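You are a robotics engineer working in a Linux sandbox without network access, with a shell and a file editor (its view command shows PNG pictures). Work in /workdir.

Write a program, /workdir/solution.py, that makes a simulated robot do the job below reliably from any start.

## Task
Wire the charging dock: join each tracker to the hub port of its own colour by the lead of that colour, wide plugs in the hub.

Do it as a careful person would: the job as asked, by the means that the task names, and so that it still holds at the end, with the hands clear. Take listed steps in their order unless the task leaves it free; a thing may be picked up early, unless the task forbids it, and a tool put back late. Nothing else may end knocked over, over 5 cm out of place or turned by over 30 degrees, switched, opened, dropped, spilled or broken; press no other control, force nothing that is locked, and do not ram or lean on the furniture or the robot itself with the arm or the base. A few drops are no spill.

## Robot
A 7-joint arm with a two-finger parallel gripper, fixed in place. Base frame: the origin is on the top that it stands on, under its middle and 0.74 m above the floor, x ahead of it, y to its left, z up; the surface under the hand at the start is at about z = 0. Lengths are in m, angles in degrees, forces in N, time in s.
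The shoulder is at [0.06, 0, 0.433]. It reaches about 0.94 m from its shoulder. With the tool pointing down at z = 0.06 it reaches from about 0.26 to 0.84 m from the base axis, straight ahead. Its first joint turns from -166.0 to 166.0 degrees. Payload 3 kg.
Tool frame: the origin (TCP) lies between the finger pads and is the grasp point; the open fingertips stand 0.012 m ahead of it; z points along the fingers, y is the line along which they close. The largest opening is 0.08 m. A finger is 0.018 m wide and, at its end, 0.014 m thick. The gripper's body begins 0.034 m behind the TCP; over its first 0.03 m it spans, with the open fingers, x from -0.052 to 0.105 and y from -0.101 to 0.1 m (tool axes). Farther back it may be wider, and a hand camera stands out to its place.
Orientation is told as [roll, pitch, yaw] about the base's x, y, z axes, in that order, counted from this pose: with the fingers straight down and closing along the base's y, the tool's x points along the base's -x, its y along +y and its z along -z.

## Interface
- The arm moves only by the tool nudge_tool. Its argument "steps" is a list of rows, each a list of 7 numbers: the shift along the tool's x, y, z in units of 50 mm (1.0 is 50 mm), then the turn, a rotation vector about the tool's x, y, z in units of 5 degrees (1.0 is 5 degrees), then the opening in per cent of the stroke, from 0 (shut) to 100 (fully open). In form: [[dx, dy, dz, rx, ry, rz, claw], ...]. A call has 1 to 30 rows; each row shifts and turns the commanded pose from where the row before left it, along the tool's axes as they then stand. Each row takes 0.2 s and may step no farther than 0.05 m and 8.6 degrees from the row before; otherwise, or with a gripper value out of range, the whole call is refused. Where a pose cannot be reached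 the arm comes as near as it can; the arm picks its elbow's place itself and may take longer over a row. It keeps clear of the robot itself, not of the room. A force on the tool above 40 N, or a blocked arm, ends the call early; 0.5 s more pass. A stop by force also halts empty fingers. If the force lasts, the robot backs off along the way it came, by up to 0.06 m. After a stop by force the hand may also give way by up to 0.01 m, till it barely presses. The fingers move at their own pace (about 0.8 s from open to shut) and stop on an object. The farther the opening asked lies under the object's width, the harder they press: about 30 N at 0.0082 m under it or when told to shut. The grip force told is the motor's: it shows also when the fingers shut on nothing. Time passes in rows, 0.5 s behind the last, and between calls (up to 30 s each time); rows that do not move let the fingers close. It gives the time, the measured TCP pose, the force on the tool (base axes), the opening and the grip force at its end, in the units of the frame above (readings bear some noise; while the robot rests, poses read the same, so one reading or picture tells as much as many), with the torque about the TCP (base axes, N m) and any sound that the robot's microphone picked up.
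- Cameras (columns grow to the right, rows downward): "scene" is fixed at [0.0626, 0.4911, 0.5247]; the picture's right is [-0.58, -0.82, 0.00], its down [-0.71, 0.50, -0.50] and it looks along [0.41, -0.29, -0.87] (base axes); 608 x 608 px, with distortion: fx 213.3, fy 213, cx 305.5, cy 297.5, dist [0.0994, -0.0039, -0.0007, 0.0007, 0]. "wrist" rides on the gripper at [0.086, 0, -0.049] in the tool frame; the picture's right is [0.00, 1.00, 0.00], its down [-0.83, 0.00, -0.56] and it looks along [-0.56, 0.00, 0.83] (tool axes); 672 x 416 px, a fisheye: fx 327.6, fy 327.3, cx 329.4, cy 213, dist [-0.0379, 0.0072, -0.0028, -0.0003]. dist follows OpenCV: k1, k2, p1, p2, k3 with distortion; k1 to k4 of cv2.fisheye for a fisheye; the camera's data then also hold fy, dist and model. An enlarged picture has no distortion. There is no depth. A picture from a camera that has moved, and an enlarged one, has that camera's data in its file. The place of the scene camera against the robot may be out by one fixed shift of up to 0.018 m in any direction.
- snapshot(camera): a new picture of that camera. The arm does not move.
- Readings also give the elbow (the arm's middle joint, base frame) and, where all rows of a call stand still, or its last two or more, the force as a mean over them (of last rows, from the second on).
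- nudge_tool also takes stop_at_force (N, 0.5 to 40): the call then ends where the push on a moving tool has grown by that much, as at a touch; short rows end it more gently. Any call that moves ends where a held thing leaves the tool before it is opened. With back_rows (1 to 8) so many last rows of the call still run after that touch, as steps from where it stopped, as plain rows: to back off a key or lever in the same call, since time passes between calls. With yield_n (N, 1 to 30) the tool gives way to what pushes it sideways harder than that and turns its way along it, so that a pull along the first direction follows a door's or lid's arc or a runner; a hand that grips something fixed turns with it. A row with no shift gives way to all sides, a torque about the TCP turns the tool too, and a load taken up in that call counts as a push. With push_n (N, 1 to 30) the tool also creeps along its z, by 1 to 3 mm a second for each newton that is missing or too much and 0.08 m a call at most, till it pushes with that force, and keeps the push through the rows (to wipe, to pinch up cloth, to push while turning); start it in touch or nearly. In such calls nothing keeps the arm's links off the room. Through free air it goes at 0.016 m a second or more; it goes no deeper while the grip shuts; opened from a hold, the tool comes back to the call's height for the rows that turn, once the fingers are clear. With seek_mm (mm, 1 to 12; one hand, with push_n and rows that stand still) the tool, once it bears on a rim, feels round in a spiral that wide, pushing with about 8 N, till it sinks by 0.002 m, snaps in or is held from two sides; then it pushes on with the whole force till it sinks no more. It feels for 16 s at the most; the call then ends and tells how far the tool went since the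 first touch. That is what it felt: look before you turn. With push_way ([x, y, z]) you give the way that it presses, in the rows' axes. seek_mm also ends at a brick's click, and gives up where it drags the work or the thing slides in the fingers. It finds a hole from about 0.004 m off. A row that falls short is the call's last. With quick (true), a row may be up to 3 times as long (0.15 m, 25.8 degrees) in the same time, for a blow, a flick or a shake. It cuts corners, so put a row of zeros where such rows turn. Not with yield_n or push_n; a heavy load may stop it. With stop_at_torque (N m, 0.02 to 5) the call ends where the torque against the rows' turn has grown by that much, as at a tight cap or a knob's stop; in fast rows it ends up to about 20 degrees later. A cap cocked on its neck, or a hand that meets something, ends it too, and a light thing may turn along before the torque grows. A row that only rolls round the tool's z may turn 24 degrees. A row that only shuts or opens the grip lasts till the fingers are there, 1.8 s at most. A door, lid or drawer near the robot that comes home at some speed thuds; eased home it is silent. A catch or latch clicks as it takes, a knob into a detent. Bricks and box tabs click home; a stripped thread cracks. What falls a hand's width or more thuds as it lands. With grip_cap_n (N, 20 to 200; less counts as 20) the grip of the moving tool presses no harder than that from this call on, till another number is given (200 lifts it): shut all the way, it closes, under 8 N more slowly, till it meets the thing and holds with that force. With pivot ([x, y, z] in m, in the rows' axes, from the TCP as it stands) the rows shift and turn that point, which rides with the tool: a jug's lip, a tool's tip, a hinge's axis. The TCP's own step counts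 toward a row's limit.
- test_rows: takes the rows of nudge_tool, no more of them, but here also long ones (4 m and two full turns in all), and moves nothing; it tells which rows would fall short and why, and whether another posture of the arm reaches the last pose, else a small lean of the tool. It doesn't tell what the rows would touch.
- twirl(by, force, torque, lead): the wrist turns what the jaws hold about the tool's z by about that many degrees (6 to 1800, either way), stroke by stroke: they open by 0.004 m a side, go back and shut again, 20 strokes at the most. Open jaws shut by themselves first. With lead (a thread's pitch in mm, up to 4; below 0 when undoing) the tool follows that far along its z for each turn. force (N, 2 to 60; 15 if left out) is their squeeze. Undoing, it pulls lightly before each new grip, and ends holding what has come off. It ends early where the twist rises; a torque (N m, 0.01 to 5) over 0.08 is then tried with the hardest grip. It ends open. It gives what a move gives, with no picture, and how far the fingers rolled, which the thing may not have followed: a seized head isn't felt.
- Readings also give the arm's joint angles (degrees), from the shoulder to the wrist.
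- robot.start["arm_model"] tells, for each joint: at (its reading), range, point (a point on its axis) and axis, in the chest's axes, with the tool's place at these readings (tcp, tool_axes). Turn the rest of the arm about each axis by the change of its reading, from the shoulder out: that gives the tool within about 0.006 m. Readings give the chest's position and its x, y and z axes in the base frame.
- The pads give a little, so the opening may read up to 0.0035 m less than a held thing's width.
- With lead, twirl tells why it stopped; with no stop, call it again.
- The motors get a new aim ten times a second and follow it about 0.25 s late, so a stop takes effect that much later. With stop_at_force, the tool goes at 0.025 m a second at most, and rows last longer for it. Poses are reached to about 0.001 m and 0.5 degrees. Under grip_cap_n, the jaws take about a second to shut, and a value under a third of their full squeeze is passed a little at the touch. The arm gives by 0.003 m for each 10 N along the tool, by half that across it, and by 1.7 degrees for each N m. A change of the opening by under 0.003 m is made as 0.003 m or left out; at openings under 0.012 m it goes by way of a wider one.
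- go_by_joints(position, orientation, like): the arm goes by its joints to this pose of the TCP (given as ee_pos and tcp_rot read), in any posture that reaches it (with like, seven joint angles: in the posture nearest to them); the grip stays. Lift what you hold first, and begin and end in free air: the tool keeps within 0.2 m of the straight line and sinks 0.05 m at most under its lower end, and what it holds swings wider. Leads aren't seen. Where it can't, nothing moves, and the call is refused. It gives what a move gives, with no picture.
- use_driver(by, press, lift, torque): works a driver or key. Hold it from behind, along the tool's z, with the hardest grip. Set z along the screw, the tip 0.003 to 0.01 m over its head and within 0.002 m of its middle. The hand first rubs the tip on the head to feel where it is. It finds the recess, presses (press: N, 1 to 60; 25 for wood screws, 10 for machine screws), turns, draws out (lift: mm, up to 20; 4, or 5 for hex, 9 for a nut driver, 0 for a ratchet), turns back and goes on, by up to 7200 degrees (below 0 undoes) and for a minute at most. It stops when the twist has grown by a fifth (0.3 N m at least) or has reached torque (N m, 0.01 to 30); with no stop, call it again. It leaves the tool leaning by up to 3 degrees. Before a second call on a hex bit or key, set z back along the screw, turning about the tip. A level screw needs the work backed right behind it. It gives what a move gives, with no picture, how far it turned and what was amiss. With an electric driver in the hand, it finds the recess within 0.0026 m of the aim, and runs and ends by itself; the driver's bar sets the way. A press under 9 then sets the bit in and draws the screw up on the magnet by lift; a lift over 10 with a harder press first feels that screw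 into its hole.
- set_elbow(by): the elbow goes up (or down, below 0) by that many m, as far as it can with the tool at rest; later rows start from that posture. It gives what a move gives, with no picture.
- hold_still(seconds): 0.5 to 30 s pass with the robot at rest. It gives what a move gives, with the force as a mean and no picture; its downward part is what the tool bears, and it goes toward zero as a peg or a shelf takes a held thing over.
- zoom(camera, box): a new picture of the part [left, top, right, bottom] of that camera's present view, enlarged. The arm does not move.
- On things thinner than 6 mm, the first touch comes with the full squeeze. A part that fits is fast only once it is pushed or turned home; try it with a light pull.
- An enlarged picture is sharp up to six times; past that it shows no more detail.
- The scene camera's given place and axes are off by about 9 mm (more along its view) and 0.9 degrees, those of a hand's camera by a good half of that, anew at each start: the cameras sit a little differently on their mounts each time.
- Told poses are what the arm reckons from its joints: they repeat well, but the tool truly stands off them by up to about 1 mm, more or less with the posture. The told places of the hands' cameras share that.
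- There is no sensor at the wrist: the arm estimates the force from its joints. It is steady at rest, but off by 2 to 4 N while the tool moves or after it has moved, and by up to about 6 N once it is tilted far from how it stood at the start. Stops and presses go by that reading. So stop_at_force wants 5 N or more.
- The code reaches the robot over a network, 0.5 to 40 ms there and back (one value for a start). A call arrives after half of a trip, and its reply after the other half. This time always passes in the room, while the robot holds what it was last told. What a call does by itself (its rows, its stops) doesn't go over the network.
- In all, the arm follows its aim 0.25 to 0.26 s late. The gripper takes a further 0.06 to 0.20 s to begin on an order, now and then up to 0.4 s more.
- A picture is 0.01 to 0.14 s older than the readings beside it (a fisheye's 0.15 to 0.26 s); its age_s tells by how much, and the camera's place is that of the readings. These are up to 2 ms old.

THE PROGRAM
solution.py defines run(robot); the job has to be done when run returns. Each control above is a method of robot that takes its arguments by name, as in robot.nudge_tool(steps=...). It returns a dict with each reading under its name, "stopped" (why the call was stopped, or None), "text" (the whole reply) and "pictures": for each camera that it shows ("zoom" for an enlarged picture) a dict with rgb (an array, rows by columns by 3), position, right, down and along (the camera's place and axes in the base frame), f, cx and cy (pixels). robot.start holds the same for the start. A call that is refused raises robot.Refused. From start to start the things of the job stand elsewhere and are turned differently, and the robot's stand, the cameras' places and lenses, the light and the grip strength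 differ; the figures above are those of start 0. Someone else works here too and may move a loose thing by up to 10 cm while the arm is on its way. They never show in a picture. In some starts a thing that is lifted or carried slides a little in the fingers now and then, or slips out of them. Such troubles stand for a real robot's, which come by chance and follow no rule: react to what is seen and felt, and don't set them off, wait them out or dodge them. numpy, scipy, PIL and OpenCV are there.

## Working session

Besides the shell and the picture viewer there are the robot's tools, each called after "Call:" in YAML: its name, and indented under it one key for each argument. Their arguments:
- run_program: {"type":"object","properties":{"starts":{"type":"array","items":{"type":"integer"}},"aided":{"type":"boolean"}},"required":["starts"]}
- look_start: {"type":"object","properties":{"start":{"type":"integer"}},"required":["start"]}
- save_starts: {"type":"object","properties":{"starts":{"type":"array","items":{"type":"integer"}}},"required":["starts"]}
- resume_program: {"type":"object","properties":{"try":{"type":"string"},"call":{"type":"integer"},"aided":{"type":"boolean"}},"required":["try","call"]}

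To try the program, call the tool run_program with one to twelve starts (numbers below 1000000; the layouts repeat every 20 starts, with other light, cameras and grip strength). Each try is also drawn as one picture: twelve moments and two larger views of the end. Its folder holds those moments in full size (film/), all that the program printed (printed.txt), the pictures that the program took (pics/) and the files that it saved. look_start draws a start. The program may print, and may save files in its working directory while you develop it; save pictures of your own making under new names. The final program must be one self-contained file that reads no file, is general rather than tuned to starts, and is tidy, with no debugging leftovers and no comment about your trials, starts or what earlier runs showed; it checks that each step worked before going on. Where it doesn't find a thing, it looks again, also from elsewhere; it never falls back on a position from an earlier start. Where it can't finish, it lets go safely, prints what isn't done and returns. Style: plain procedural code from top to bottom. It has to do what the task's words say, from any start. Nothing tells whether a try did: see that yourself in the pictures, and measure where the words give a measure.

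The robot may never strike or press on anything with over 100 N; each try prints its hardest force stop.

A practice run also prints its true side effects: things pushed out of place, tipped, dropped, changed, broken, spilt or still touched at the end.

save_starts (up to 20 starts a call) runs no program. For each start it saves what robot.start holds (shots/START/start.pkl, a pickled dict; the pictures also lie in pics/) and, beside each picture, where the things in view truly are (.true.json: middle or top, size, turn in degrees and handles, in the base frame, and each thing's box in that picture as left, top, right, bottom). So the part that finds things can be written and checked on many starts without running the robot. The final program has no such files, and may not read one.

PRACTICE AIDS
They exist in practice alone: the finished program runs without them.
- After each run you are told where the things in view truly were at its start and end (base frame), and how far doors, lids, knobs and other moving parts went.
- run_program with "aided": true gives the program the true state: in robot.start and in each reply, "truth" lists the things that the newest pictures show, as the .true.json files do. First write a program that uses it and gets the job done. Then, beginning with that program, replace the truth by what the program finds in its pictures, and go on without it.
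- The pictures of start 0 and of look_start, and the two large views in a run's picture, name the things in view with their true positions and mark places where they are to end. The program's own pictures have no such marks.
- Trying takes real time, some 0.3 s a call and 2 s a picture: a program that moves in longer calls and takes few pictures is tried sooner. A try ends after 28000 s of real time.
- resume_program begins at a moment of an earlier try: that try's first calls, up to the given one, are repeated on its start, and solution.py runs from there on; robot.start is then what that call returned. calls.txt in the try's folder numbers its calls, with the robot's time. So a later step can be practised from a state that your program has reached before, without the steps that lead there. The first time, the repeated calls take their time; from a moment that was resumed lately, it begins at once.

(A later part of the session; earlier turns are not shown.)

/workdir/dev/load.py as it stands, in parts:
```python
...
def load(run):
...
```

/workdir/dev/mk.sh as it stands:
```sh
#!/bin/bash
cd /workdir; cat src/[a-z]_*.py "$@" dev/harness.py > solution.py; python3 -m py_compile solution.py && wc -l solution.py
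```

```bash
cd /workdir && dev/mk.sh
```

```text
1297 solution.py
```

Call:
run_program:
  starts: [41,43,46]
  aided: true

```text
start 41: the program ran to its end; ended at 432 s after 279 calls; force stops 2, the hardest at 40 N; side effects: none; picture: runs/014_start41/film.png
truly, at the start (base frame, m): red lead middle [0.59, 0.426, 0.002]; wide red plug middle [0.608, 0.323, 0.005], turned 173.0 degrees; narrow red plug middle [0.548, 0.332, 0.005], turned 173.0 degrees; yellow lead middle [0.445, 0.454, 0.002]; wide yellow plug middle [0.486, 0.359, 0.005], turned -173.0 degrees; narrow yellow plug middle [0.426, 0.353, 0.005], turned -173.0 degrees; green lead middle [0.304, 0.458, 0.003]; wide green plug middle [0.361, 0.371, 0.005], turned -164.0 degrees; narrow green plug middle [0.303, 0.356, 0.005], turned -165.0 degrees; blue lead middle [0.281, 0.451, 0.004]; wide blue plug middle [0.254, 0.334, 0.005], turned 159.0 degrees; narrow blue plug middle [0.207, 0.402, 0.005], turned 155.0 degrees; white lead middle [0.133, 0.425, 0.002]; wide white plug middle [0.157, 0.324, 0.005], turned 177.0 degrees; narrow white plug middle [0.097, 0.329, 0.005], turned 177.0 degrees; cooler middle [-0.059, 0.443, 0.053], turned -180.0 degrees
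truly, at the end (base frame, m): red lead middle [0.422, 0.364, 0.017]; wide red plug middle [0.346, 0.285, 0.034], turned 179.0 degrees; narrow red plug middle [0.492, 0.286, 0.034], turned -177.0 degrees; yellow lead middle [0.456, 0.459, 0.002]; wide yellow plug middle [0.489, 0.357, 0.005], turned -174.0 degrees; narrow yellow plug middle [0.451, 0.367, 0.005], turned -162.0 degrees; green lead middle [0.215, 0.37, 0.018]; wide green plug middle [0.316, 0.285, 0.034], turned -178.0 degrees; narrow green plug middle [0.114, 0.286, 0.034], turned 178.0 degrees; blue lead middle [0.33, 0.389, 0.014]; wide blue plug middle [0.451, 0.325, 0.006], turned -142.0 degrees; narrow blue plug middle [0.257, 0.286, 0.034], turned 179.0 degrees; white lead middle [0.29, 0.371, 0.019]; wide white plug middle [0.401, 0.291, 0.031], turned -173.0 degrees; narrow white plug middle [0.185, 0.286, 0.034], turned 180.0 degrees; cooler middle [-0.059, 0.443, 0.053], turned -180.0 degrees
Not done: these plugs are not in their ports: wide yellow, wide white, wide blue, narrow yellow
real s 2233 cpu 61.5

start 43: the program ran to its end; ended at 429 s after 280 calls; force stops 1, the hardest at 40 N; side effects: none; picture: runs/014_start43/film.png
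truly, at the start (base frame, m): red lead middle [0.548, 0.388, 0.002]; wide red plug middle [0.526, 0.286, 0.005], turned 151.0 degrees; narrow red plug middle [0.474, 0.317, 0.005], turned 151.0 degrees; yellow lead middle [0.382, 0.342, 0.002]; wide yellow plug middle [0.418, 0.244, 0.005], turned -176.0 degrees; narrow yellow plug middle [0.358, 0.242, 0.005], turned -176.0 degrees; green lead middle [0.271, 0.365, 0.002]; wide green plug middle [0.304, 0.266, 0.005], turned -178.0 degrees; narrow green plug middle [0.244, 0.266, 0.005], turned -178.0 degrees; blue lead middle [0.191, 0.41, 0.002]; wide blue plug middle [0.189, 0.306, 0.005], turned 162.0 degrees; narrow blue plug middle [0.133, 0.325, 0.005], turned 162.0 degrees; white lead middle [0.021, 0.405, 0.002]; wide white plug middle [0.078, 0.318, 0.005], turned -164.0 degrees; narrow white plug middle [0.02, 0.302, 0.005], turned -164.0 degrees
truly, at the end (base frame, m): red lead middle [0.368, 0.358, 0.02]; wide red plug middle [0.296, 0.235, 0.033], turned 179.0 degrees; narrow red plug middle [0.507, 0.355, 0.005], turned 74.0 degrees; yellow lead middle [0.418, 0.305, 0.019]; wide yellow plug middle [0.326, 0.235, 0.034], turned 178.0 degrees; narrow yellow plug middle [0.514, 0.236, 0.034], turned -176.0 degrees; green lead middle [0.176, 0.318, 0.017]; wide green plug middle [0.267, 0.235, 0.034], turned 179.0 degrees; narrow green plug middle [0.064, 0.236, 0.034], turned 178.0 degrees; blue lead middle [0.287, 0.324, 0.017]; wide blue plug middle [0.382, 0.235, 0.034], turned -178.0 degrees; narrow blue plug middle [0.208, 0.236, 0.034], turned 177.0 degrees; white lead middle [0.244, 0.317, 0.022]; wide white plug middle [0.354, 0.235, 0.034], turned -179.0 degrees; narrow white plug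 middle [0.136, 0.236, 0.035], turned 176.0 degrees; cooler middle [-0.108, 0.393, 0.053], turned 180.0 degrees
Not done: these plugs are not in their ports: narrow red
real s 2291 cpu 58.1

start 46: the program ran to its end; ended at 426 s after 276 calls; force stops 3, the hardest at 41 N; side effects: none; picture: runs/014_start46/film.png
truly, at the start (base frame, m): red lead middle [0.484, 0.345, 0.002]; wide red plug middle [0.566, 0.281, 0.005], turned -145.0 degrees; narrow red plug middle [0.516, 0.247, 0.005], turned -145.0 degrees; yellow lead middle [0.344, 0.354, 0.003]; wide yellow plug middle [0.419, 0.288, 0.005], turned -151.0 degrees; narrow yellow plug middle [0.37, 0.249, 0.005], turned -155.0 degrees; green lead middle [0.311, 0.353, 0.003]; wide green plug middle [0.313, 0.246, 0.005], turned 170.0 degrees; narrow green plug middle [0.264, 0.267, 0.005], turned 167.0 degrees; blue lead middle [0.2, 0.379, 0.002]; wide blue plug middle [0.214, 0.276, 0.005], turned 170.0 degrees; narrow blue plug middle [0.155, 0.287, 0.005], turned 170.0 degrees; white lead middle [-0.019, 0.372, 0.002]; wide white plug middle [0.058, 0.302, 0.005], turned -149.0 degrees; narrow white plug middle [0.006, 0.272, 0.005], turned -149.0 degrees
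truly, at the end (base frame, m): red lead middle [0.364, 0.359, 0.02]; wide red plug middle [0.296, 0.235, 0.034], turned 180.0 degrees; narrow red plug middle [0.483, 0.33, 0.006], turned 43.0 degrees; yellow lead middle [0.37, 0.342, 0.013]; wide yellow plug middle [0.326, 0.235, 0.034], turned 177.0 degrees; narrow yellow plug middle [0.454, 0.444, 0.005], turned -72.0 degrees; green lead middle [0.2, 0.318, 0.017]; wide green plug middle [0.375, 0.306, 0.009], turned -107.0 degrees; narrow green plug middle [0.064, 0.236, 0.034], turned 177.0 degrees; blue lead middle [0.35, 0.353, 0.011]; wide blue plug middle [0.384, 0.236, 0.033], turned 176.0 degrees; narrow blue plug middle [0.247, 0.295, 0.005], turned 150.0 degrees; white lead middle [0.245, 0.316, 0.016]; wide white plug middle [0.354, 0.235, 0.034], turned -178.0 degrees; narrow white plug middle [0.136, 0.236, 0.034], turned 178.0 degrees; cooler middle [-0.109, 0.393, 0.053], turned -180.0 degrees
Not done: these plugs are not in their ports: wide green, narrow yellow, narrow red, narrow blue
real s 2414 cpu 56.7
```

```bash
cd /workdir && cat /tmp/f2.log; cat > dev/rv.sh <<'E'
#!/bin/bash
# compact real trace, one line per op
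awk '/^  #/{ if ($2 ~ /^[0-9]/) t=$2; n=$1; if ($0 ~ /pop/) printf "| POP%s ", n; if ($0 ~ /limit|left the/) printf "| STOP%s ", n; next} /^=====/{printf "\n%s t%d %s ", n, t, substr($0,7); next} /^survey/{printf "| survey "; next} /^{/{next} {printf "| %s ", $0}' $1/trace.txt | sed 's/  */ /g; s/ False//; s/step \[-\?0. -\?0.\] //; s/out \[-\?0. -\?0.\] //; s/ refused 0//; s/run-in 0 //; s/roll 0 //; s/turn 0 //; s/\[ /[/g; s/ \]/]/g' | cut -c1-${2:-420}; echo
E
chmod +x dev/rv.sh; dev/rv.sh runs/014_start41
```

```text
1 OK   ops 10 pops 0 t 226 hard 0 cpu 217
12 OK   ops 11 pops 0 t 249 hard 0 cpu 239
0 OK   ops 10 pops 0 t 228 hard 8 cpu 150
2 OK   ops 13 pops 0 t 283 hard 19 cpu 167
3 OK   ops 12 pops 0 t 259 hard 7 cpu 200
5 OK   ops 12 pops 0 t 260 hard 27 cpu 267
4 FAIL rn gn  ops 38 pops 1 t 706 hard 41 cpu 657
6 FAIL rn  ops 26 pops 0 t 482 hard 8 cpu 316
8 OK   ops 15 pops 0 t 295 hard 8 cpu 267
7 FAIL rn yn bw ww ERROR ops 30 pops 5 t 495 hard 23 cpu 807
9 OK   ops 28 pops 1 t 491 hard 11 cpu 455
11 OK   ops 19 pops 1 t 373 hard 27 cpu 323
10 OK   ops 25 pops 2 t 468 hard 21 cpu 559
14 OK   ops 11 pops 0 t 247 hard 8 cpu 173
13 OK   ops 23 pops 3 t 452 hard 21 cpu 536
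15 OK   ops 16 pops 0 t 289 hard 8 cpu 221
16 OK   ops 11 pops 0 t 272 hard 10 cpu 190
17 FAIL gw  ops 10 pops 0 t 280 hard 7 cpu 174
18 OK   ops 12 pops 0 t 263 hard 0 cpu 203
19 OK   ops 13 pops 1 t 315 hard 0 cpu 297
| calibration [2.19 -3.45 2.96 -4.04 -5.07 -8.51 7.66] [374.42 270.28 1.26 2.52] 0.25 [60, 56, 63, 180, 180] | rims [0.85 0.82 0.83 0.86 0.85 0.16] | calibration [1.72 -3.4 2.08 -3.66 -3.06 -6.85 12.66] [374.43 270.26 1.27 0.58] 0.27 [60, 50, 63, 204, 204, 22, 37] | discs [-0.19, -0.262, -0.118, 0.19, 0.118] [[-0.11, -0.15, -0.09, 0.04, 0.15], [-0.82, -0.16, 0.4, -0.44, -0.2], [-1.05, -1.18, -0.46, 0.4, -0.2], [0.05,
#22 t27 green narrow 0.97 [-72. 83.5] 15 -0.53 | grip body at 0 tilt 25 turn 10 open 22 run-in 21 price 1.39 | in hand narrow 0.88 [-1.1 -0.4 0. 3.2 0.] 0.88 [-1.1 -1.5 1.7 1.8 16.] | seek snap -1.0 [-0.0004, -0.0054, 0.0003] | seat green narrow 0.78 [-0.2 -1.8 0. -13.3 0.] 
#37 t54 green wide 0.98 [-17.5 97.8] 54 0.37 | grip body at 0 tilt 25 open 22 run-in 21 price 0.66 | in hand wide 0.89 [-0.8 -0.5 -0. 2. 0.] 0.92 [-0.8 -0. -0.7 2.2 -19.5] | seek snap -1.1 [-0.0002, -0.0063, 0.0013] | seat green wide 0.89 [-0.3 -2.4 -0. 6. 0.] 
#52 t85 red narrow 0.97 [172.8 59.4] -7 -0.53 | grip body at 0 tilt 14 open 18 price 0.00 | in hand narrow 0.84 [-0.8 0.1 0. -10.2 0.] 0.79 [-0.9 -2.1 1.3 -11.4 -84.] | seek snap -1.6 [0.0, -0.0048, 0.0008] | seat red narrow 0.67 [-0.2 -1.4 0. 2.6 0.] 
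#66 t104 red wide 0.97 [229.5 49.] 15 0.54 | grip collar at -23 tilt 7 open 12 run-in -2 price 1.04 | in hand wide 0.62 [0.3 2.7 -0. 99.2 0.] 0.76 [-0.1 -0.2 3.4 37.6 117.7] | STOP#75 | seek -16.9 [0.0011, -0.0297, -0.0056] | survey 
#86 t144 red wide 0.97 [-31.6 22.1] -36 0.5 | grip cord at -68 tilt 7 turn 3 open 18 out [35. 49.] price 5.36 | put down [10. 100.] -52 
#100 t164 red wide 0.97 [21.5 76.2] -53 0.5 | grip any at 10 tilt 7 roll 8 open 22 price 3.58 | put down [-20. 100.] -52 
#111 t180 red wide 0.98 [-19.5 97.8] -58 0.49 | grip collar at -23 tilt 7 open 12 run-in -2 price 2.35 | in hand wide 0.91 [-1.4 -0.3 0. -47.6 0.] 0.91 [-1.3 0.6 -1. -44.2 -3.5] | seek snap -2.0 [-0.0001, -0.0071, 0.0005] | seat red wide 0.77 [0. -1.7 0. 2. 0.] 
#126 t203 blue wide 0.95 [-126.5 61.3] -26 0.37 | grip body at 0 tilt 25 open 22 run-in 11 price 1.65 | in hand wide 0.69 [-0.8 4.2 0. -10.4 0.] 0.91 [-1. 1. 2.3 -4.2 -158.2] | seek 3.3 [0.0005, -0.0029, 0.0003] | seat blue wide 0.9 [-0.2 2.3 0. 11.9 0.] | seat blue wide 0.9 [-0.4 2.4 0. 10.5 0.] 
#142 t235 blue wide proud | take failed 0.2 0.0 | seat blue wide 0.3 [-2.5 3.7 -0. 39.6 0.] | survey 
#157 t254 blue wide 0.59 [52.3 19.5] 7 0.1 | grip body at 0 tilt 25 open 22 price 0.69 | take failed 7.1 
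#163 t263 blue narrow 0.97 [-164.7 112.9] -71 -0.53 | grip cord at -70 tilt 7 turn 11 open 12 out [57. 19.] price 4.12 | put down [-50. 120.] -17 
#175 t283 blue narrow 0.97 [-47.5 116.4] -21 -0.42 | grip body at 0 tilt 25 open 18 price 0.35 | in hand narrow 0.92 [-0.8 0.5 0. 1.2 0.] 0.84 [-0.8 -0.8 2. 2.8 66.6] | seek snap -2.3 [0.0004, -0.0058, 0.0012] | seat blue narrow 0.67 [-0.2 -1.9 0. -8.9 0.] 
#189 t305 blue wide 0.93 [51. 38.9] 15 0.37 | grip cord at -52 tilt 7 turn 9 open 12 step [-6. -10.] out [-16. 58.] price 9.53 | take failed 2.2 0.0 
#197 t318 white wide 0.88 [-217.4 53.7] -4 0.42 | grip body at 0 tilt 14 open 22 price 0.18 | in hand wide 1.0 [-1.3 -1. -0. -5.3 0.] 1.09 [-1.1 -0.9 -2.5 10.9 -285.1] | seek 2.4 [0.0, -0.003, 0.0033] | STOP#208 | seat white wide 0.97 [-0.9 3.9 0. 36.7 0.] | seat white wide 0.96 [-0.8 4.1 0. 34.4 0.] 
#212 t344 white wide proud | take failed 0.1 0.0 | seat white wide 0.79 [-0.8 5.2 0. 38.8 0.] | seat white wide 0.8 [-0.8 5.1 0. 26.8 0.] 
#221 t355 white wide proud | take failed 0.1 0.0 | seat white wide 0.79 [-0.7 5.3 -0. 31.7 0.] | seat white wide 0.8 [-0.8 5.2 0. 33.6 0.] 
#230 t366 white wide proud | take failed -0.1 0.0 | seat white wide 0.79 [-0.5 5.5 -0. 32.7 0.] | seat white wide 0.8 [-0.4 5.4 -0. 33.4 0.] 
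#239 t376 white wide proud | take failed 0.0 0.0 | seat white wide 0.81 [-0.5 5.7 -0. 33.4 0.] | survey 
#256 t397 white narrow 0.96 [-143. 76.] -36 -0.33 | grip body at 0 tilt 14 open 18 price 0.06 | in hand narrow 0.88 [-0.6 2.2 -0. 2.1 0.] 1.08 [-0.6 2.2 -1.3 -3.8 -185.1] | seek snap -0.2 [0.0003, -0.007, -0.0017] | seat white narrow 0.97 [0.5 -1.5 0. -6.9 0.] 
#270 t421 yellow wide 0.95 [110.9 87.3] 7 0.38 | grip collar at -23 tilt 7 open 12 run-in -2 out [-2. 16.] price 3.06 | STOP#275 | take failed 0.5 0.0 | Not done: these plugs are not in their ports: wide yellow, wide white, wide blue, narrow yellow 
```

View /workdir/runs/014_start41/film.png

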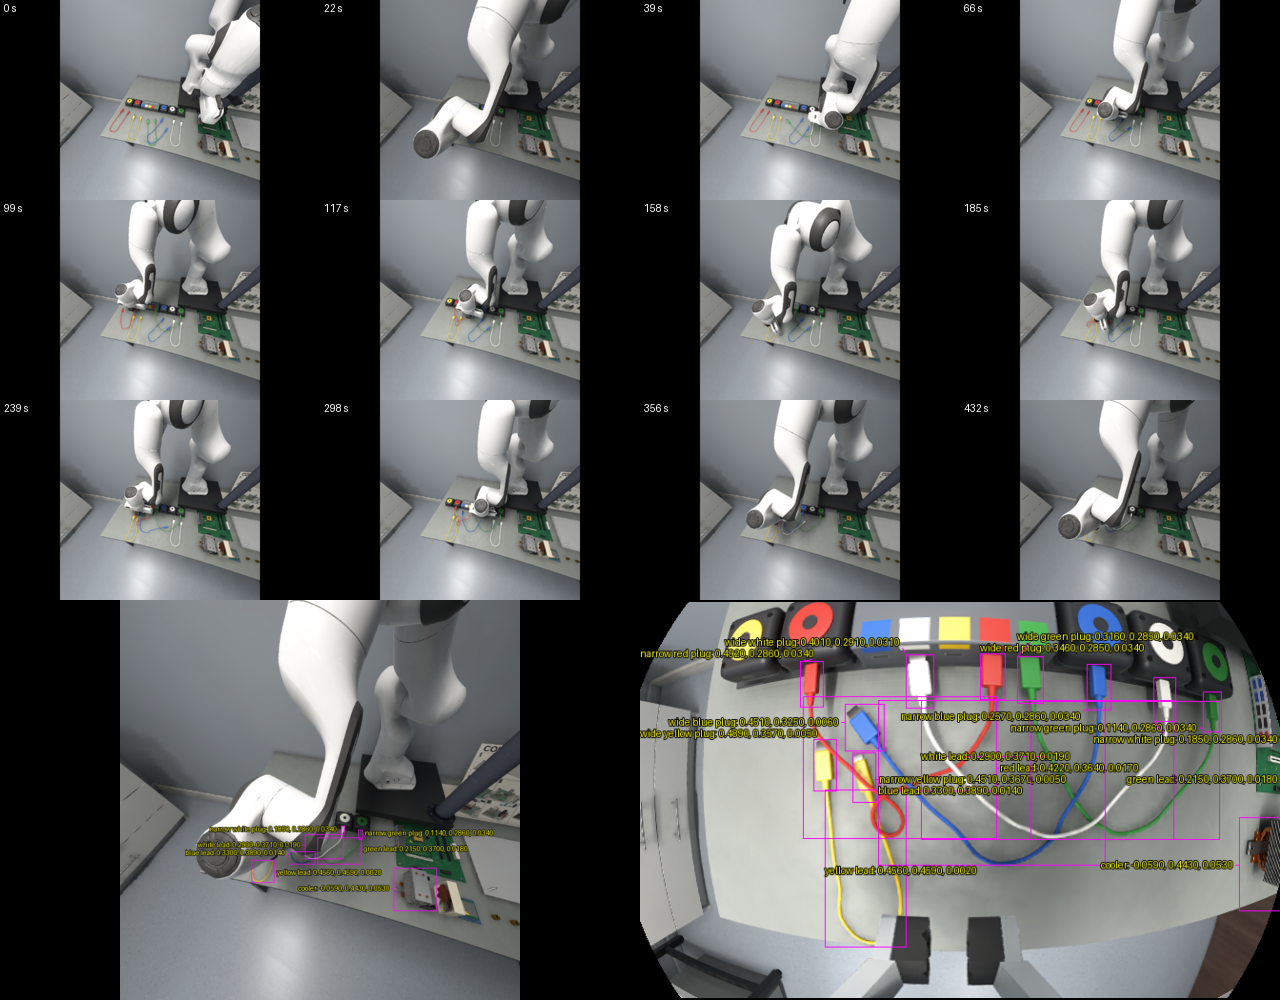

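```bash
cd /workdir && dev/rv.sh runs/014_start43 | tail -n +2; dev/rv.sh runs/014_start46 | tail -n +2; cat dev/inhand.py dev/load.py
```

```text
#24 t28 green narrow 0.98 [-81.9 43.7] 2 -0.4 | grip body at 0 tilt 25 open 18 run-in 21 price 0.85 | in hand narrow 0.9 [0. -1. -0. 1.5 0.] 0.92 [-0. -0.3 -1.2 -0.7 -41.4] | seek snap -2.2 [0.0006, -0.0054, 0.0007] | seat green narrow 0.82 [0.5 -1.7 -0. -8.2 0.] 
#39 t53 green wide 0.98 [-43.3 47.4] 51 0.27 | grip body at 0 tilt 14 roll -8 open 22 price 0.24 | in hand wide 0.8 [0.2 0. -0. 13.9 0.] 0.82 [0.1 2.1 -2.3 11.1 -44.5] | seek 4.4 [0.0015, -0.0022, 0.0017] | STOP#50 | seat green wide 0.93 [0.4 2.5 0. -11.3 0.] | seat green wide 0.95 [-0.1 3.2 0. -11. 0.] 
#54 t80 green wide proud | seat green wide 0.91 [0.1 -0.8 0. 16.6 0.] 
#64 t93 yellow narrow 0.91 [33.4 20.2] 4 -0.33 | grip body at -5 tilt 14 open 18 out [-2. 24.] price 0.96 | in hand narrow 0.88 [0.1 0.2 0. 3.1 0.] 0.87 [0.1 -1.6 1.8 1.2 10.1] | seek snap -0.7 [0.0005, -0.006, 0.0019] | seat yellow narrow 0.62 [-0.5 0.8 0. 8.7 0.] 
#79 t116 yellow wide 0.97 [100.2 32.2] -30 0.3 | grip body at 0 tilt 14 roll 4 open 22 price 0.12 | in hand wide 0.8 [0. 0.9 0. -0.1 0.] 0.81 [0. 1.7 -1. -2.1 -16.] | seek snap -0.2 [-0.0006, -0.0069, 0.0009] | seat yellow wide 0.73 [0. -1.3 0. 4.5 0.] 
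#93 t141 blue wide 0.98 [-135.7 84.6] -18 0.34 | grip body at 1 tilt 35 turn 19 open 31 run-in 31 out [9. 27.] price 3.42 | POP#100 | in hand wide 0.94 [0.4 -4.2 0. 15.7 0.] 0.94 [0.4 -4. -0.6 17.1 -26.4] | seek snap -1.2 [0.0007, -0.0083, 0.0009] | seat blue wide 0.8 [-0.4 -1.2 0. 7.4 0.] | seat yellow narrow 0.66 [-0.9 1.4 0. 35.4 0.] | seat blue wide 0.83 [-0.3 -0.7 0. -21.5 0.] | seat green wide 0.92 [1.1 -0.1 0.
#123 t184 blue narrow 0.98 [-184.1 96.8] -69 -0.53 | grip collar at -23 tilt 7 open 12 run-in -2 price 0.50 | in hand narrow 0.88 [0.2 0.9 -0. 18.7 0.] 0.88 [0.2 1. -0.2 16.4 0.3] | seek snap -1.7 [0.0, -0.0061, 0.0005] | seat blue narrow 0.72 [0.1 -1.3 0. -13.1 0.] 
#138 t207 green narrow 0.97 [-29.4 20.1] 51 -0.53 | grip cord at -74 tilt 7 turn -45 open 12 step [22. 28.] out [-47. 37.] price 5.50 | take failed 1.4 0.0 
#146 t220 green narrow 0.96 [-27.3 11.9] 66 -0.49 | grip cord at -86 tilt 20 turn -67 open 18 step [9. -22.] out [-55. 24.] price 8.14 | POP#151 | put down [-155. 120.] -17 | seat blue narrow 0.0 [0.3 -5.7 0. 5. 0.] | seat blue wide 0.84 [-1.4 -0.6 0. 29.8 0.] | seat green wide 0.93 [1.1 -0.1 0. -81.8 0.] | seat yellow wide 0.73 [-0.1 -0.2 -0. -23.8 0.] | seat yellow narrow 0.67 [-0.9 1.3 0. 43.1 0.] | seat blue narr
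#164 t249 blue narrow 0.98 [-208.5 62.6] -57 -0.39 | grip body at 0 tilt 25 turn 10 roll 4 open 22 price 1.25 | in hand narrow 0.92 [-0.3 -0.3 0. -0.2 0.] 0.93 [-0.2 -0.7 0.8 -0.8 -3.7] | seek snap -2.1 [0.0008, -0.0065, 0.0013] | seat blue narrow 0.7 [-0.1 -1.6 0. -14.7 0.] | survey 
#184 t280 green narrow 0.98 [-169.6 135.1] -34 -0.41 | grip body at 0 tilt 14 open 18 out [9. 13.] price 1.52 | in hand narrow 0.83 [-0.2 0.4 -0. -1.8 0.] 0.82 [-0.2 -0.3 0.7 -4. 6.7] | seek snap -1.9 [0.0002, -0.0049, 0.0006] | seat green narrow 0.83 [-0. -2. 0. -6.9 0.] 
#199 t302 white wide 0.84 [-246.8 97.1] 16 0.29 | grip collar at -23 tilt 7 open 12 run-in -2 out [-3. 12.] price 0.50 | in hand wide 1.05 [0.8 0.8 -0. 32.3 0.] 1.0 [0.8 1.5 -0.9 34.7 15.9] | in hand narrow 0.81 [-0.5 0.8 -0. -16.4 0.] 0.86 [-0.3 -1.7 2.8 -18.2 77.5] | seek snap -0.4 [0.0005, -0.0084, 0.0011] | seat white wide 0.97 [0.1 -0.7 0. -5. 0.] | survey 
#223 t337 white narrow 0.94 [-123.7 107.4] -49 -0.36 | grip cord at -100 tilt 7 turn -9 open 12 out [45. 39.] price 5.10 | put down [-35. 100.] 0 
#237 t362 white narrow 0.97 [-105.7 159.] -82 -0.47 | grip body at 0 tilt 25 open 18 price 0.35 | in hand narrow 1.07 [-0.4 2.1 -0. -12.1 0.] 1.04 [-0.4 2.9 -1.8 -15.6 -128.5] | seek snap -0.3 [0.0006, -0.0049, 0.0011] | seat white narrow 0.98 [1.4 -1.3 0. -66.3 0.] 
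#251 t386 red wide 0.98 [200.8 66.7] -29 0.47 | grip collar at -23 tilt 7 open 12 run-in -2 out [6. 10.] price 0.92 | in hand wide 0.76 [0.5 2. -0. 34.3 0.] 0.92 [0.5 2.8 -1.5 38.9 27.3] | in hand narrow 0.36 [0.7 2. -0. 38.5 0.] 0.65 [-0.4 -0.6 2.5 1.9 98.9] | STOP#261 | seek 2.4 [-0.0005, -0.0079, 0.0005] | seat red wide 0.82 [-0.2 -0.7 0. 4.4 0.] 
#268 t410 red narrow 0.64 [133.2 87.5] 53 True -0.52 | grip cord at -76 tilt 7 turn 2 open 12 out [-48. 36.] price 4.22 | put down [175. 120.] 52 | Not done: these plugs are not in their ports: narrow red 

#24 t27 yellow narrow 0.88 [44.8 26.9] 25 -0.37 | grip body at 0 tilt 14 turn -19 open 27 out [-5. 11.] price 3.37 | in hand narrow 0.84 [-0.1 -0.3 0. -9.5 0.] 0.8 [-0. -3.2 2.3 -11.6 -49.7] | seek snap -1.2 [0.0008, -0.0061, 0.0007] | seat yellow narrow 0.58 [-0.1 -0.1 0. -10.9 0.] 
#39 t49 yellow wide 0.95 [117.7 40.3] -34 0.34 | grip body at 0 tilt 14 roll 4 open 22 price 0.12 | STOP#44 | survey 
#54 t70 yellow wide 0.93 [129.8 28.7] -24 0.34 | grip body at 0 tilt 14 turn 10 roll 4 open 26 price 0.24 | in hand wide 0.88 [-0.6 -0.6 0. 3.3 0.] 0.88 [-0.6 -0.4 0. 4.3 -40.6] | seek 2.7 [-0.0002, -0.0042, 0.0035] | STOP#65 | seat yellow wide 0.61 [0.3 2.8 0. 15.6 0.] | seat yellow wide 0.62 [-0.2 2.6 0. 10. 0.] 
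#69 t103 yellow wide proud | seat yellow wide 0.57 [-0.7 -0. 0. -14.6 0.] 
#79 t116 blue wide 0.98 [-111.1 54.9] -9 0.45 | grip body at 0 tilt 25 turn 10 open 26 run-in 30 out [5. 28.] price 2.85 | in hand wide 0.93 [-0.3 -1.2 0. 11.9 0.] 0.95 [-0.3 -1.1 -0.2 10.2 -36.] | seek 2.4 [0.0013, -0.0038, -0.0013] | STOP#92 | seat blue wide 0.71 [-0.2 -1.1 0. 5.5 0.] 
#96 t146 blue narrow 0.96 [-156.6 63.5] -56 -0.4 | grip body at 0 tilt 14 roll 8 open 18 price 0.24 | in hand narrow 0.8 [-0.8 -0.4 -0. -7.5 0.] 0.75 [-0.8 -0. -0.8 -12.5 -130.9] | seek 1.4 [0.0003, -0.0031, 0.0021] | seat blue narrow 0.62 [1.8 2.1 0. -122.3 0.] | seat blue narrow 0.72 [1.4 2.1 0. -100.3 0.] 
#111 t177 blue narrow proud | take failed -0.6 0.0 | seat blue narrow 0.79 [1.5 3.7 -0. -67.7 0.] | seat blue narrow 0.79 [1.1 3.6 0. -63.7 0.] 
#120 t187 blue narrow proud | take failed 0.1 0.0 | seat blue narrow 0.81 [1.3 4.1 0. -37.4 0.] | seat blue narrow 0.81 [0.9 3.8 -0. -42.2 0.] 
#129 t197 blue narrow proud | take failed 0.2 0.0 | seat blue narrow 0.8 [1.5 4.6 0. -44.1 0.] | seat blue narrow 0.81 [0.8 4. 0. -41.7 0.] 
#138 t208 blue narrow proud | take failed -0.4 0.0 | seat blue narrow 0.82 [1.1 3.9 0. -49.4 0.] 
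#147 t219 white wide 0.81 [-266.7 81.8] 31 0.28 | grip collar at -23 tilt 7 open 12 run-in -2 price 0.62 | in hand wide 1.02 [0.2 -1. -0. 39.3 0.] 1.03 [0.2 -0.8 -0.2 35.6 -19.4] | in hand narrow 0.87 [-1.4 -0.7 -0. -53.8 0.] 0.9 [-0.9 -3.9 4.1 -34.9 79.6] | seek 2.8 [0.0005, -0.004, -0.0004] | STOP#157 | seat white wide 0.96 [0.1 -0.7 0. -10.5 0.] | survey 
#171 t270 white narrow 0.87 [-116.6 102.3] -48 -0.38 | grip body at 0 tilt 25 turn 10 open 22 run-in 21 price 0.81 | in hand narrow 1.04 [-1.1 -0.6 -0. -9.2 0.] 1.04 [-1.1 0.2 -1.9 -8.4 -130.2] | seek snap -0.7 [-0.0009, -0.0056, 0.0005] | seat white narrow 0.96 [0.6 -1.3 0. 26.8 0.] 
#186 t297 green narrow 0.98 [-41.9 55.4] -47 -0.53 | grip cord at -82 tilt 7 open 12 step [-16. 18.] out [44. 41.] price 6.82 | take failed -0.0 0.0026 
#197 t315 green narrow 0.98 [-22.7 77.5] -37 -0.57 | grip cord at -81 tilt 7 turn -12 open 12 out [36. 48.] price 5.82 | put down [-185. 120.] -34 
#211 t336 green narrow 0.98 [-157.2 139.9] -58 -0.56 | grip body at 0 tilt 25 open 18 price 0.64 | in hand narrow 0.91 [-0.4 -0.1 -0. 1.5 0.] 0.94 [-0.4 -0.3 0.1 -2. -39.7] | seek snap -1.6 [0.0002, -0.0059, 0.0012] | seat green narrow 0.72 [0.4 -1.7 0. -36.1 0.] | survey 
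#233 t366 red wide 0.96 [241. 60.3] 33 0.53 | grip collar at -23 tilt 7 open 12 run-in -1 price 0.74 | in hand wide 0.92 [0.3 -1.5 -0. 45.5 0.] 0.92 [0.3 -0.6 -1.2 46.4 -7.7] | in hand narrow 0.65 [-1. -1.5 -0. -18. 0.] 0.69 [-0.7 -3.8 3. -1.2 80.6] | seek snap -1.0 [0.0002, -0.0073, -0.0009] | seat red wide 0.72 [0.4 -1.1 0. 5.5 0.] | survey 
#254 t396 red narrow 0.94 [166.5 19.5] 41 -0.34 | grip cord at -46 tilt 7 turn -31 open 18 step [-18. -16.] out [-39. 45.] price 5.24 | POP#259 | put down [175. 120.] 52 | seat yellow narrow 0.0 [0.6 -0.7 0. -44.7 0.] | seat blue narrow 0.03 [0.1 -8.2 0. -23.6 0.] | seat blue wide 0.9 [1.1 0.8 0. -81. 0.] | seat red wide 0.7 [0.1 -0.3 0. -3.9 0.] | seat white wide 0.73 [1.1 -0.6 0. 66.7 0.] | seat yellow wide 0.6 [1.

import sys,re; sys.path.insert(0,'dev')
from load import *
for run in sys.argv[1:]:
    L=load(run); n=0
    for l in open(run+'/trace.txt'):
        m=re.match(r'\s+#(\d+)',l)
        if m: n=int(m[1])
        if l.startswith('====='): w=l.split(); name=f'{w[2]} {w[1]} plug'; kind=w[2]
        if l.startswith('grip'): g=l[6:30]
        if l.startswith('in hand '+kind if 'kind' in dir() else 'zzz'):
            t=[t for t in L[n][2].get('truth',[]) if t['name']==name]; r=L[n-1][2]
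            if t: t=t[0]; print(run[-2:],n,name[:-5],g,re.sub(r'\s+',' ',l[8+len(kind):-1]),'| true',(np.array(t['centre'])*1000-np.array(r['ee_pos'])*1000).round(1),t['tilt'],t['yaw'],t['foot_top_z'])
import pickle, glob, cv2, numpy as np
def load(run):
    L=[]; f=open(run+'/log.pkl','rb')
    while True:
        try: L.append(pickle.load(f))
        except EOFError: break
    files=sorted(x for x in glob.glob(run+'/pics/*.png') if not x.split('/')[-1].startswith('000'))
    k=0
    for n,kw,r in L[1:]:
        for c,p in r.get('pictures',{}).items():
            if k<len(files): p['file']=files[k]
            k+=1
    return L
def pics(L):
    out=[]
    for n,kw,r in L[1:]:
        for c,p in r.get('pictures',{}).items():
            if 'file' in p: out.append(p)
    return out
def rgb(p):
    return dict(p,rgb=cv2.imread(p['file'])[:,:,::-1].copy())
def src(*names):
    return ''.join(open('src/'+n).read() for n in names)
```

```bash
cd /workdir && python3 dev/inhand.py runs/014_start41 runs/014_start43 runs/014_start46 | cut -c1-220; python3 - <<'E'
import sys; sys.path.insert(0,'dev')
from load import *
L=load('runs/014_start41')
for n in range(128,142):
    print(n,L[n][0],{k:v for k,v in L[n][1].items() if k!='steps'},list(L[n][2].get('pictures',{})),len(L[n][2].get('truth',[])))
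print(L[135][2]['text']); print(L[136][2]['text'])
print([t for t in L[134][2]['truth'] if 'wide blue' in t['name']])
E
```

```text
41 29 narrow green ody at 0 tilt 25 turn 10  0.88 [-1.1 -0.4 0. 3.2 0. ] 0.88 [-1.1 -1.5 1.7 1.8 16. ] | true [  0.3  -3.3 -11.8] 91 -180.0 [0.075, 0.085]
41 44 wide green ody at 0 tilt 25 turn 0   0.89 [-0.8 -0.5 -0. 2. 0. ] 0.92 [ -0.8 -0. -0.7 2.2 -19.5] | true [ -0.4  -4.  -11.2] 90 -180.0 [0.074, 0.083]
41 58 narrow red ody at 0 tilt 14 turn 0   0.84 [ -0.8 0.1 0. -10.2 0. ] 0.79 [ -0.9 -2.1 1.3 -11.4 -84. ] | true [ -0.1  -1.9 -11.6] 90 179.0 [0.075, 0.084]
41 73 wide red ollar at -23 tilt 7 turn  0.62 [ 0.3 2.7 -0. 99.2 0. ] 0.76 [ -0.1 -0.2 3.4 37.6 117.7] | true [  0.8 -26.3  -7.2] 99 -178.0 [0.077, 0.094]
41 118 wide red ollar at -23 tilt 7 turn  0.91 [ -1.4 -0.3 0. -47.6 0. ] 0.91 [ -1.3 0.6 -1. -44.2 -3.5] | true [ -0.8 -24.6 -10.7] 90 177.0 [0.076, 0.085]
41 133 wide blue ody at 0 tilt 25 turn 0   0.69 [ -0.8 4.2 0. -10.4 0. ] 0.91 [ -1. 1. 2.3 -4.2 -158.2] | true [-0.3 -2.4 -9.5] 81 180.0 [0.073, 0.089]
41 181 narrow blue ody at 0 tilt 25 turn 0   0.92 [-0.8 0.5 0. 1.2 0. ] 0.84 [-0.8 -0.8 2. 2.8 66.6] | true [ -0.5  -1.7 -12.5] 93 -180.0 [0.073, 0.084]
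41 203 wide white ody at 0 tilt 14 turn 0   1.0 [-1.3 -1. -0. -5.3 0. ] 1.09 [ -1.1 -0.9 -2.5 10.9 -285.1] | true [ -0.1  -3.7 -12.5] 90 180.0 [0.075, 0.084]
41 262 narrow white ody at 0 tilt 14 turn 0   0.88 [-0.6 2.2 -0. 2.1 0. ] 1.08 [ -0.6 2.2 -1.3 -3.8 -185.1] | true [ -0.3  -1.8 -10.1] 85 179.0 [0.075, 0.088]
43 31 narrow green ody at 0 tilt 25 turn 0   0.9 [ 0. -1. -0. 1.5 0. ] 0.92 [ -0. -0.3 -1.2 -0.7 -41.4] | true [ -0.2  -4.4 -10.6] 90 180.0 [0.074, 0.084]
43 45 wide green ody at 0 tilt 14 turn 0   0.8 [ 0.2 0. -0. 13.9 0. ] 0.82 [ 0.1 2.1 -2.3 11.1 -44.5] | true [ -0.5  -4.6 -13. ] 90 -179.0 [0.072, 0.082]
43 71 narrow yellow ody at -5 tilt 14 turn 0  0.88 [0.1 0.2 0. 3.1 0. ] 0.87 [ 0.1 -1.6 1.8 1.2 10.1] | true [  0.4  -6.8 -10.6] 90 -180.0 [0.074, 0.083]
43 85 wide yellow ody at 0 tilt 14 turn 0   0.8 [ 0. 0.9 0. -0.1 0. ] 0.81 [ 0. 1.7 -1. -2.1 -16. ] | true [ -0.3  -4.  -12. ] 90 180.0 [0.073, 0.083]
43 101 wide blue ody at 1 tilt 35 turn 19  0.94 [ 0.4 -4.2 0. 15.7 0. ] 0.94 [ 0.4 -4. -0.6 17.1 -26.4] | true [  0.1  -9.9 -11.1] 90 -179.0 [0.074, 0.083]
43 130 narrow blue ollar at -23 tilt 7 turn  0.88 [ 0.2 0.9 -0. 18.7 0. ] 0.88 [ 0.2 1. -0.2 16.4 0.3] | true [  0.4 -23.2 -10.7] 90 -179.0 [0.075, 0.084]
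43 170 narrow blue ody at 0 tilt 25 turn 10  0.92 [-0.3 -0.3 0. -0.2 0. ] 0.93 [-0.2 -0.7 0.8 -0.8 -3.7] | true [ -0.5  -2.9 -12.5] 90 180.0 [0.072, 0.082]
43 191 narrow green ody at 0 tilt 14 turn 0   0.83 [-0.2 0.4 -0. -1.8 0. ] 0.82 [-0.2 -0.3 0.7 -4. 6.7] | true [  0.   -2.3 -10.1] 90 180.0 [0.075, 0.084]
43 207 wide white ollar at -23 tilt 7 turn  1.05 [ 0.8 0.8 -0. 32.3 0. ] 1.0 [ 0.8 1.5 -0.9 34.7 15.9] | true [  0.1 -25.   -9. ] 90 -178.0 [0.077, 0.086]
43 243 narrow white ody at 0 tilt 25 turn 0   1.07 [ -0.4 2.1 -0. -12.1 0. ] 1.04 [ -0.4 2.9 -1.8 -15.6 -128.5] | true [-0.4 -2.1 -9.5] 87 180.0 [0.073, 0.084]
43 259 wide red ollar at -23 tilt 7 turn  0.76 [ 0.5 2. -0. 34.3 0. ] 0.92 [ 0.5 2.8 -1.5 38.9 27.3] | true [  0.3 -24.9 -11.1] 91 -178.0 [0.074, 0.084]
46 31 narrow yellow ody at 0 tilt 14 turn -1  0.84 [-0.1 -0.3 0. -9.5 0. ] 0.8 [ -0. -3.2 2.3 -11.6 -49.7] | true [  0.5  -2.1 -10.1] 91 179.0 [0.075, 0.085]
46 60 wide yellow ody at 0 tilt 14 turn 10  0.88 [-0.6 -0.6 0. 3.3 0. ] 0.88 [ -0.6 -0.4 0. 4.3 -40.6] | true [  0.3  -4.1 -12.1] 89 -180.0 [0.073, 0.083]
46 87 wide blue ody at 0 tilt 25 turn 10  0.93 [-0.3 -1.2 0. 11.9 0. ] 0.95 [ -0.3 -1.1 -0.2 10.2 -36. ] | true [  0.   -5.3 -12.7] 90 -179.0 [0.074, 0.083]
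46 102 narrow blue ody at 0 tilt 14 turn 0   0.8 [-0.8 -0.4 -0. -7.5 0. ] 0.75 [ -0.8 -0. -0.8 -12.5 -130.9] | true [ -0.9  -2.1 -13.4] 90 179.0 [0.071, 0.082]
46 154 wide white ollar at -23 tilt 7 turn  1.02 [ 0.2 -1. -0. 39.3 0. ] 1.03 [ 0.2 -0.8 -0.2 35.6 -19.4] | true [  0.4 -26.1  -9.3] 90 -178.0 [0.076, 0.086]
46 178 narrow white ody at 0 tilt 25 turn 10  1.04 [-1.1 -0.6 -0. -9.2 0. ] 1.04 [ -1.1 0.2 -1.9 -8.4 -130.2] | true [ -0.2  -3.2 -12.4] 90 -179.0 [0.074, 0.083]
46 217 narrow green ody at 0 tilt 25 turn 0   0.91 [-0.4 -0.1 -0. 1.5 0. ] 0.94 [ -0.4 -0.3 0.1 -2. -39.7] | true [  0.5  -2.3 -11.4] 90 -180.0 [0.074, 0.083]
46 240 wide red ollar at -23 tilt 7 turn  0.92 [ 0.3 -1.5 -0. 45.5 0. ] 0.92 [ 0.3 -0.6 -1.2 46.4 -7.7] | true [  1.2 -25.9  -9.6] 90 -178.0 [0.077, 0.086]
128 nudge_tool {} [] 16
129 nudge_tool {'stop_at_force': 7} [] 16
130 nudge_tool {'stop_at_force': 12} [] 16
131 nudge_tool {} [] 16
132 nudge_tool {} [] 15
133 zoom {'camera': 'wrist', 'box': [230, 190, 430, 390]} ['zoom'] 15
134 nudge_tool {} [] 15
135 nudge_tool {'push_n': 25, 'seek_mm': 3.5, 'push_way': [0.8297492358152283, 0.0025062374993363072, 0.5581307413479761]} [] 15
136 nudge_tool {'stop_at_force': 35} [] 15
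137 nudge_tool {} [] 15
138 nudge_tool {} [] 15
139 nudge_tool {} [] 15
140 zoom {'camera': 'wrist', 'box': [140, 0, 520, 380]} ['zoom'] 15
141 nudge_tool {} [] 15
t: 226.5
ee_pos: [0.4334, 0.2928, 0.0439]
tcp_rot: [-0.9, 32.4, 88.4]
force: [1.6, -1.0, 2.0]
mean force: [-0.15, 6.22, 0.82]
wrist_torque: [0.42, 0.12, -0.18]
gripper_width: 0.0151
grasp_force: 38.3
joint angles: [49.3, 44.4, -5.0, 117.6, -27.0, 45.3, -19.9]
elbow: [0.248, 0.207, 0.601]
joints allow a turn about the tool's z of: [190.0, -210.0]
the tool went since the first touch: [0.0005, -0.0029, 0.0003]
chest position: [0.0001, -0.0002, 0.433]
chest axes: [[1.0, -0.0001, 0.0], [0.0001, 1.0, 0.0], [0.0, 0.0, 1.0]]
stopped in row 3: it sank and bears again, or is held from two sides; the commanded pose is now the measured one
t: 228.4
ee_pos: [0.4327, 0.291, 0.0468]
tcp_rot: [-1.3, 30.7, 89.1]
force: [1.5, -2.2, 1.1]
wrist_torque: [0.2, -0.25, -0.08]
gripper_width: 0.0151
grasp_force: 38.0
joint angles: [48.8, 43.1, -5.0, 119.6, -28.0, 42.7, -20.1]
elbow: [0.247, 0.203, 0.6081]
joints allow a turn about the tool's z of: [190.0, -210.0]
chest position: [0.0001, -0.0001, 0.433]
chest axes: [[1.0, 0.0, 0.0], [0.0, 1.0, 0.0], [0.0, 0.0, 1.0]]
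stopped in row 5: the force on the tool changed by as much as was asked; the commanded pose now lies on the row's line, as far along as the tool got
[{'name': 'wide blue plug', 'centre': [0.433, 0.295, 0.034], 'size': [0.016, 0.009, 0.045], 'yaw': -180.0, 'tilt': 90, 'foot_top_z': [0.029, 0.039]}]
```

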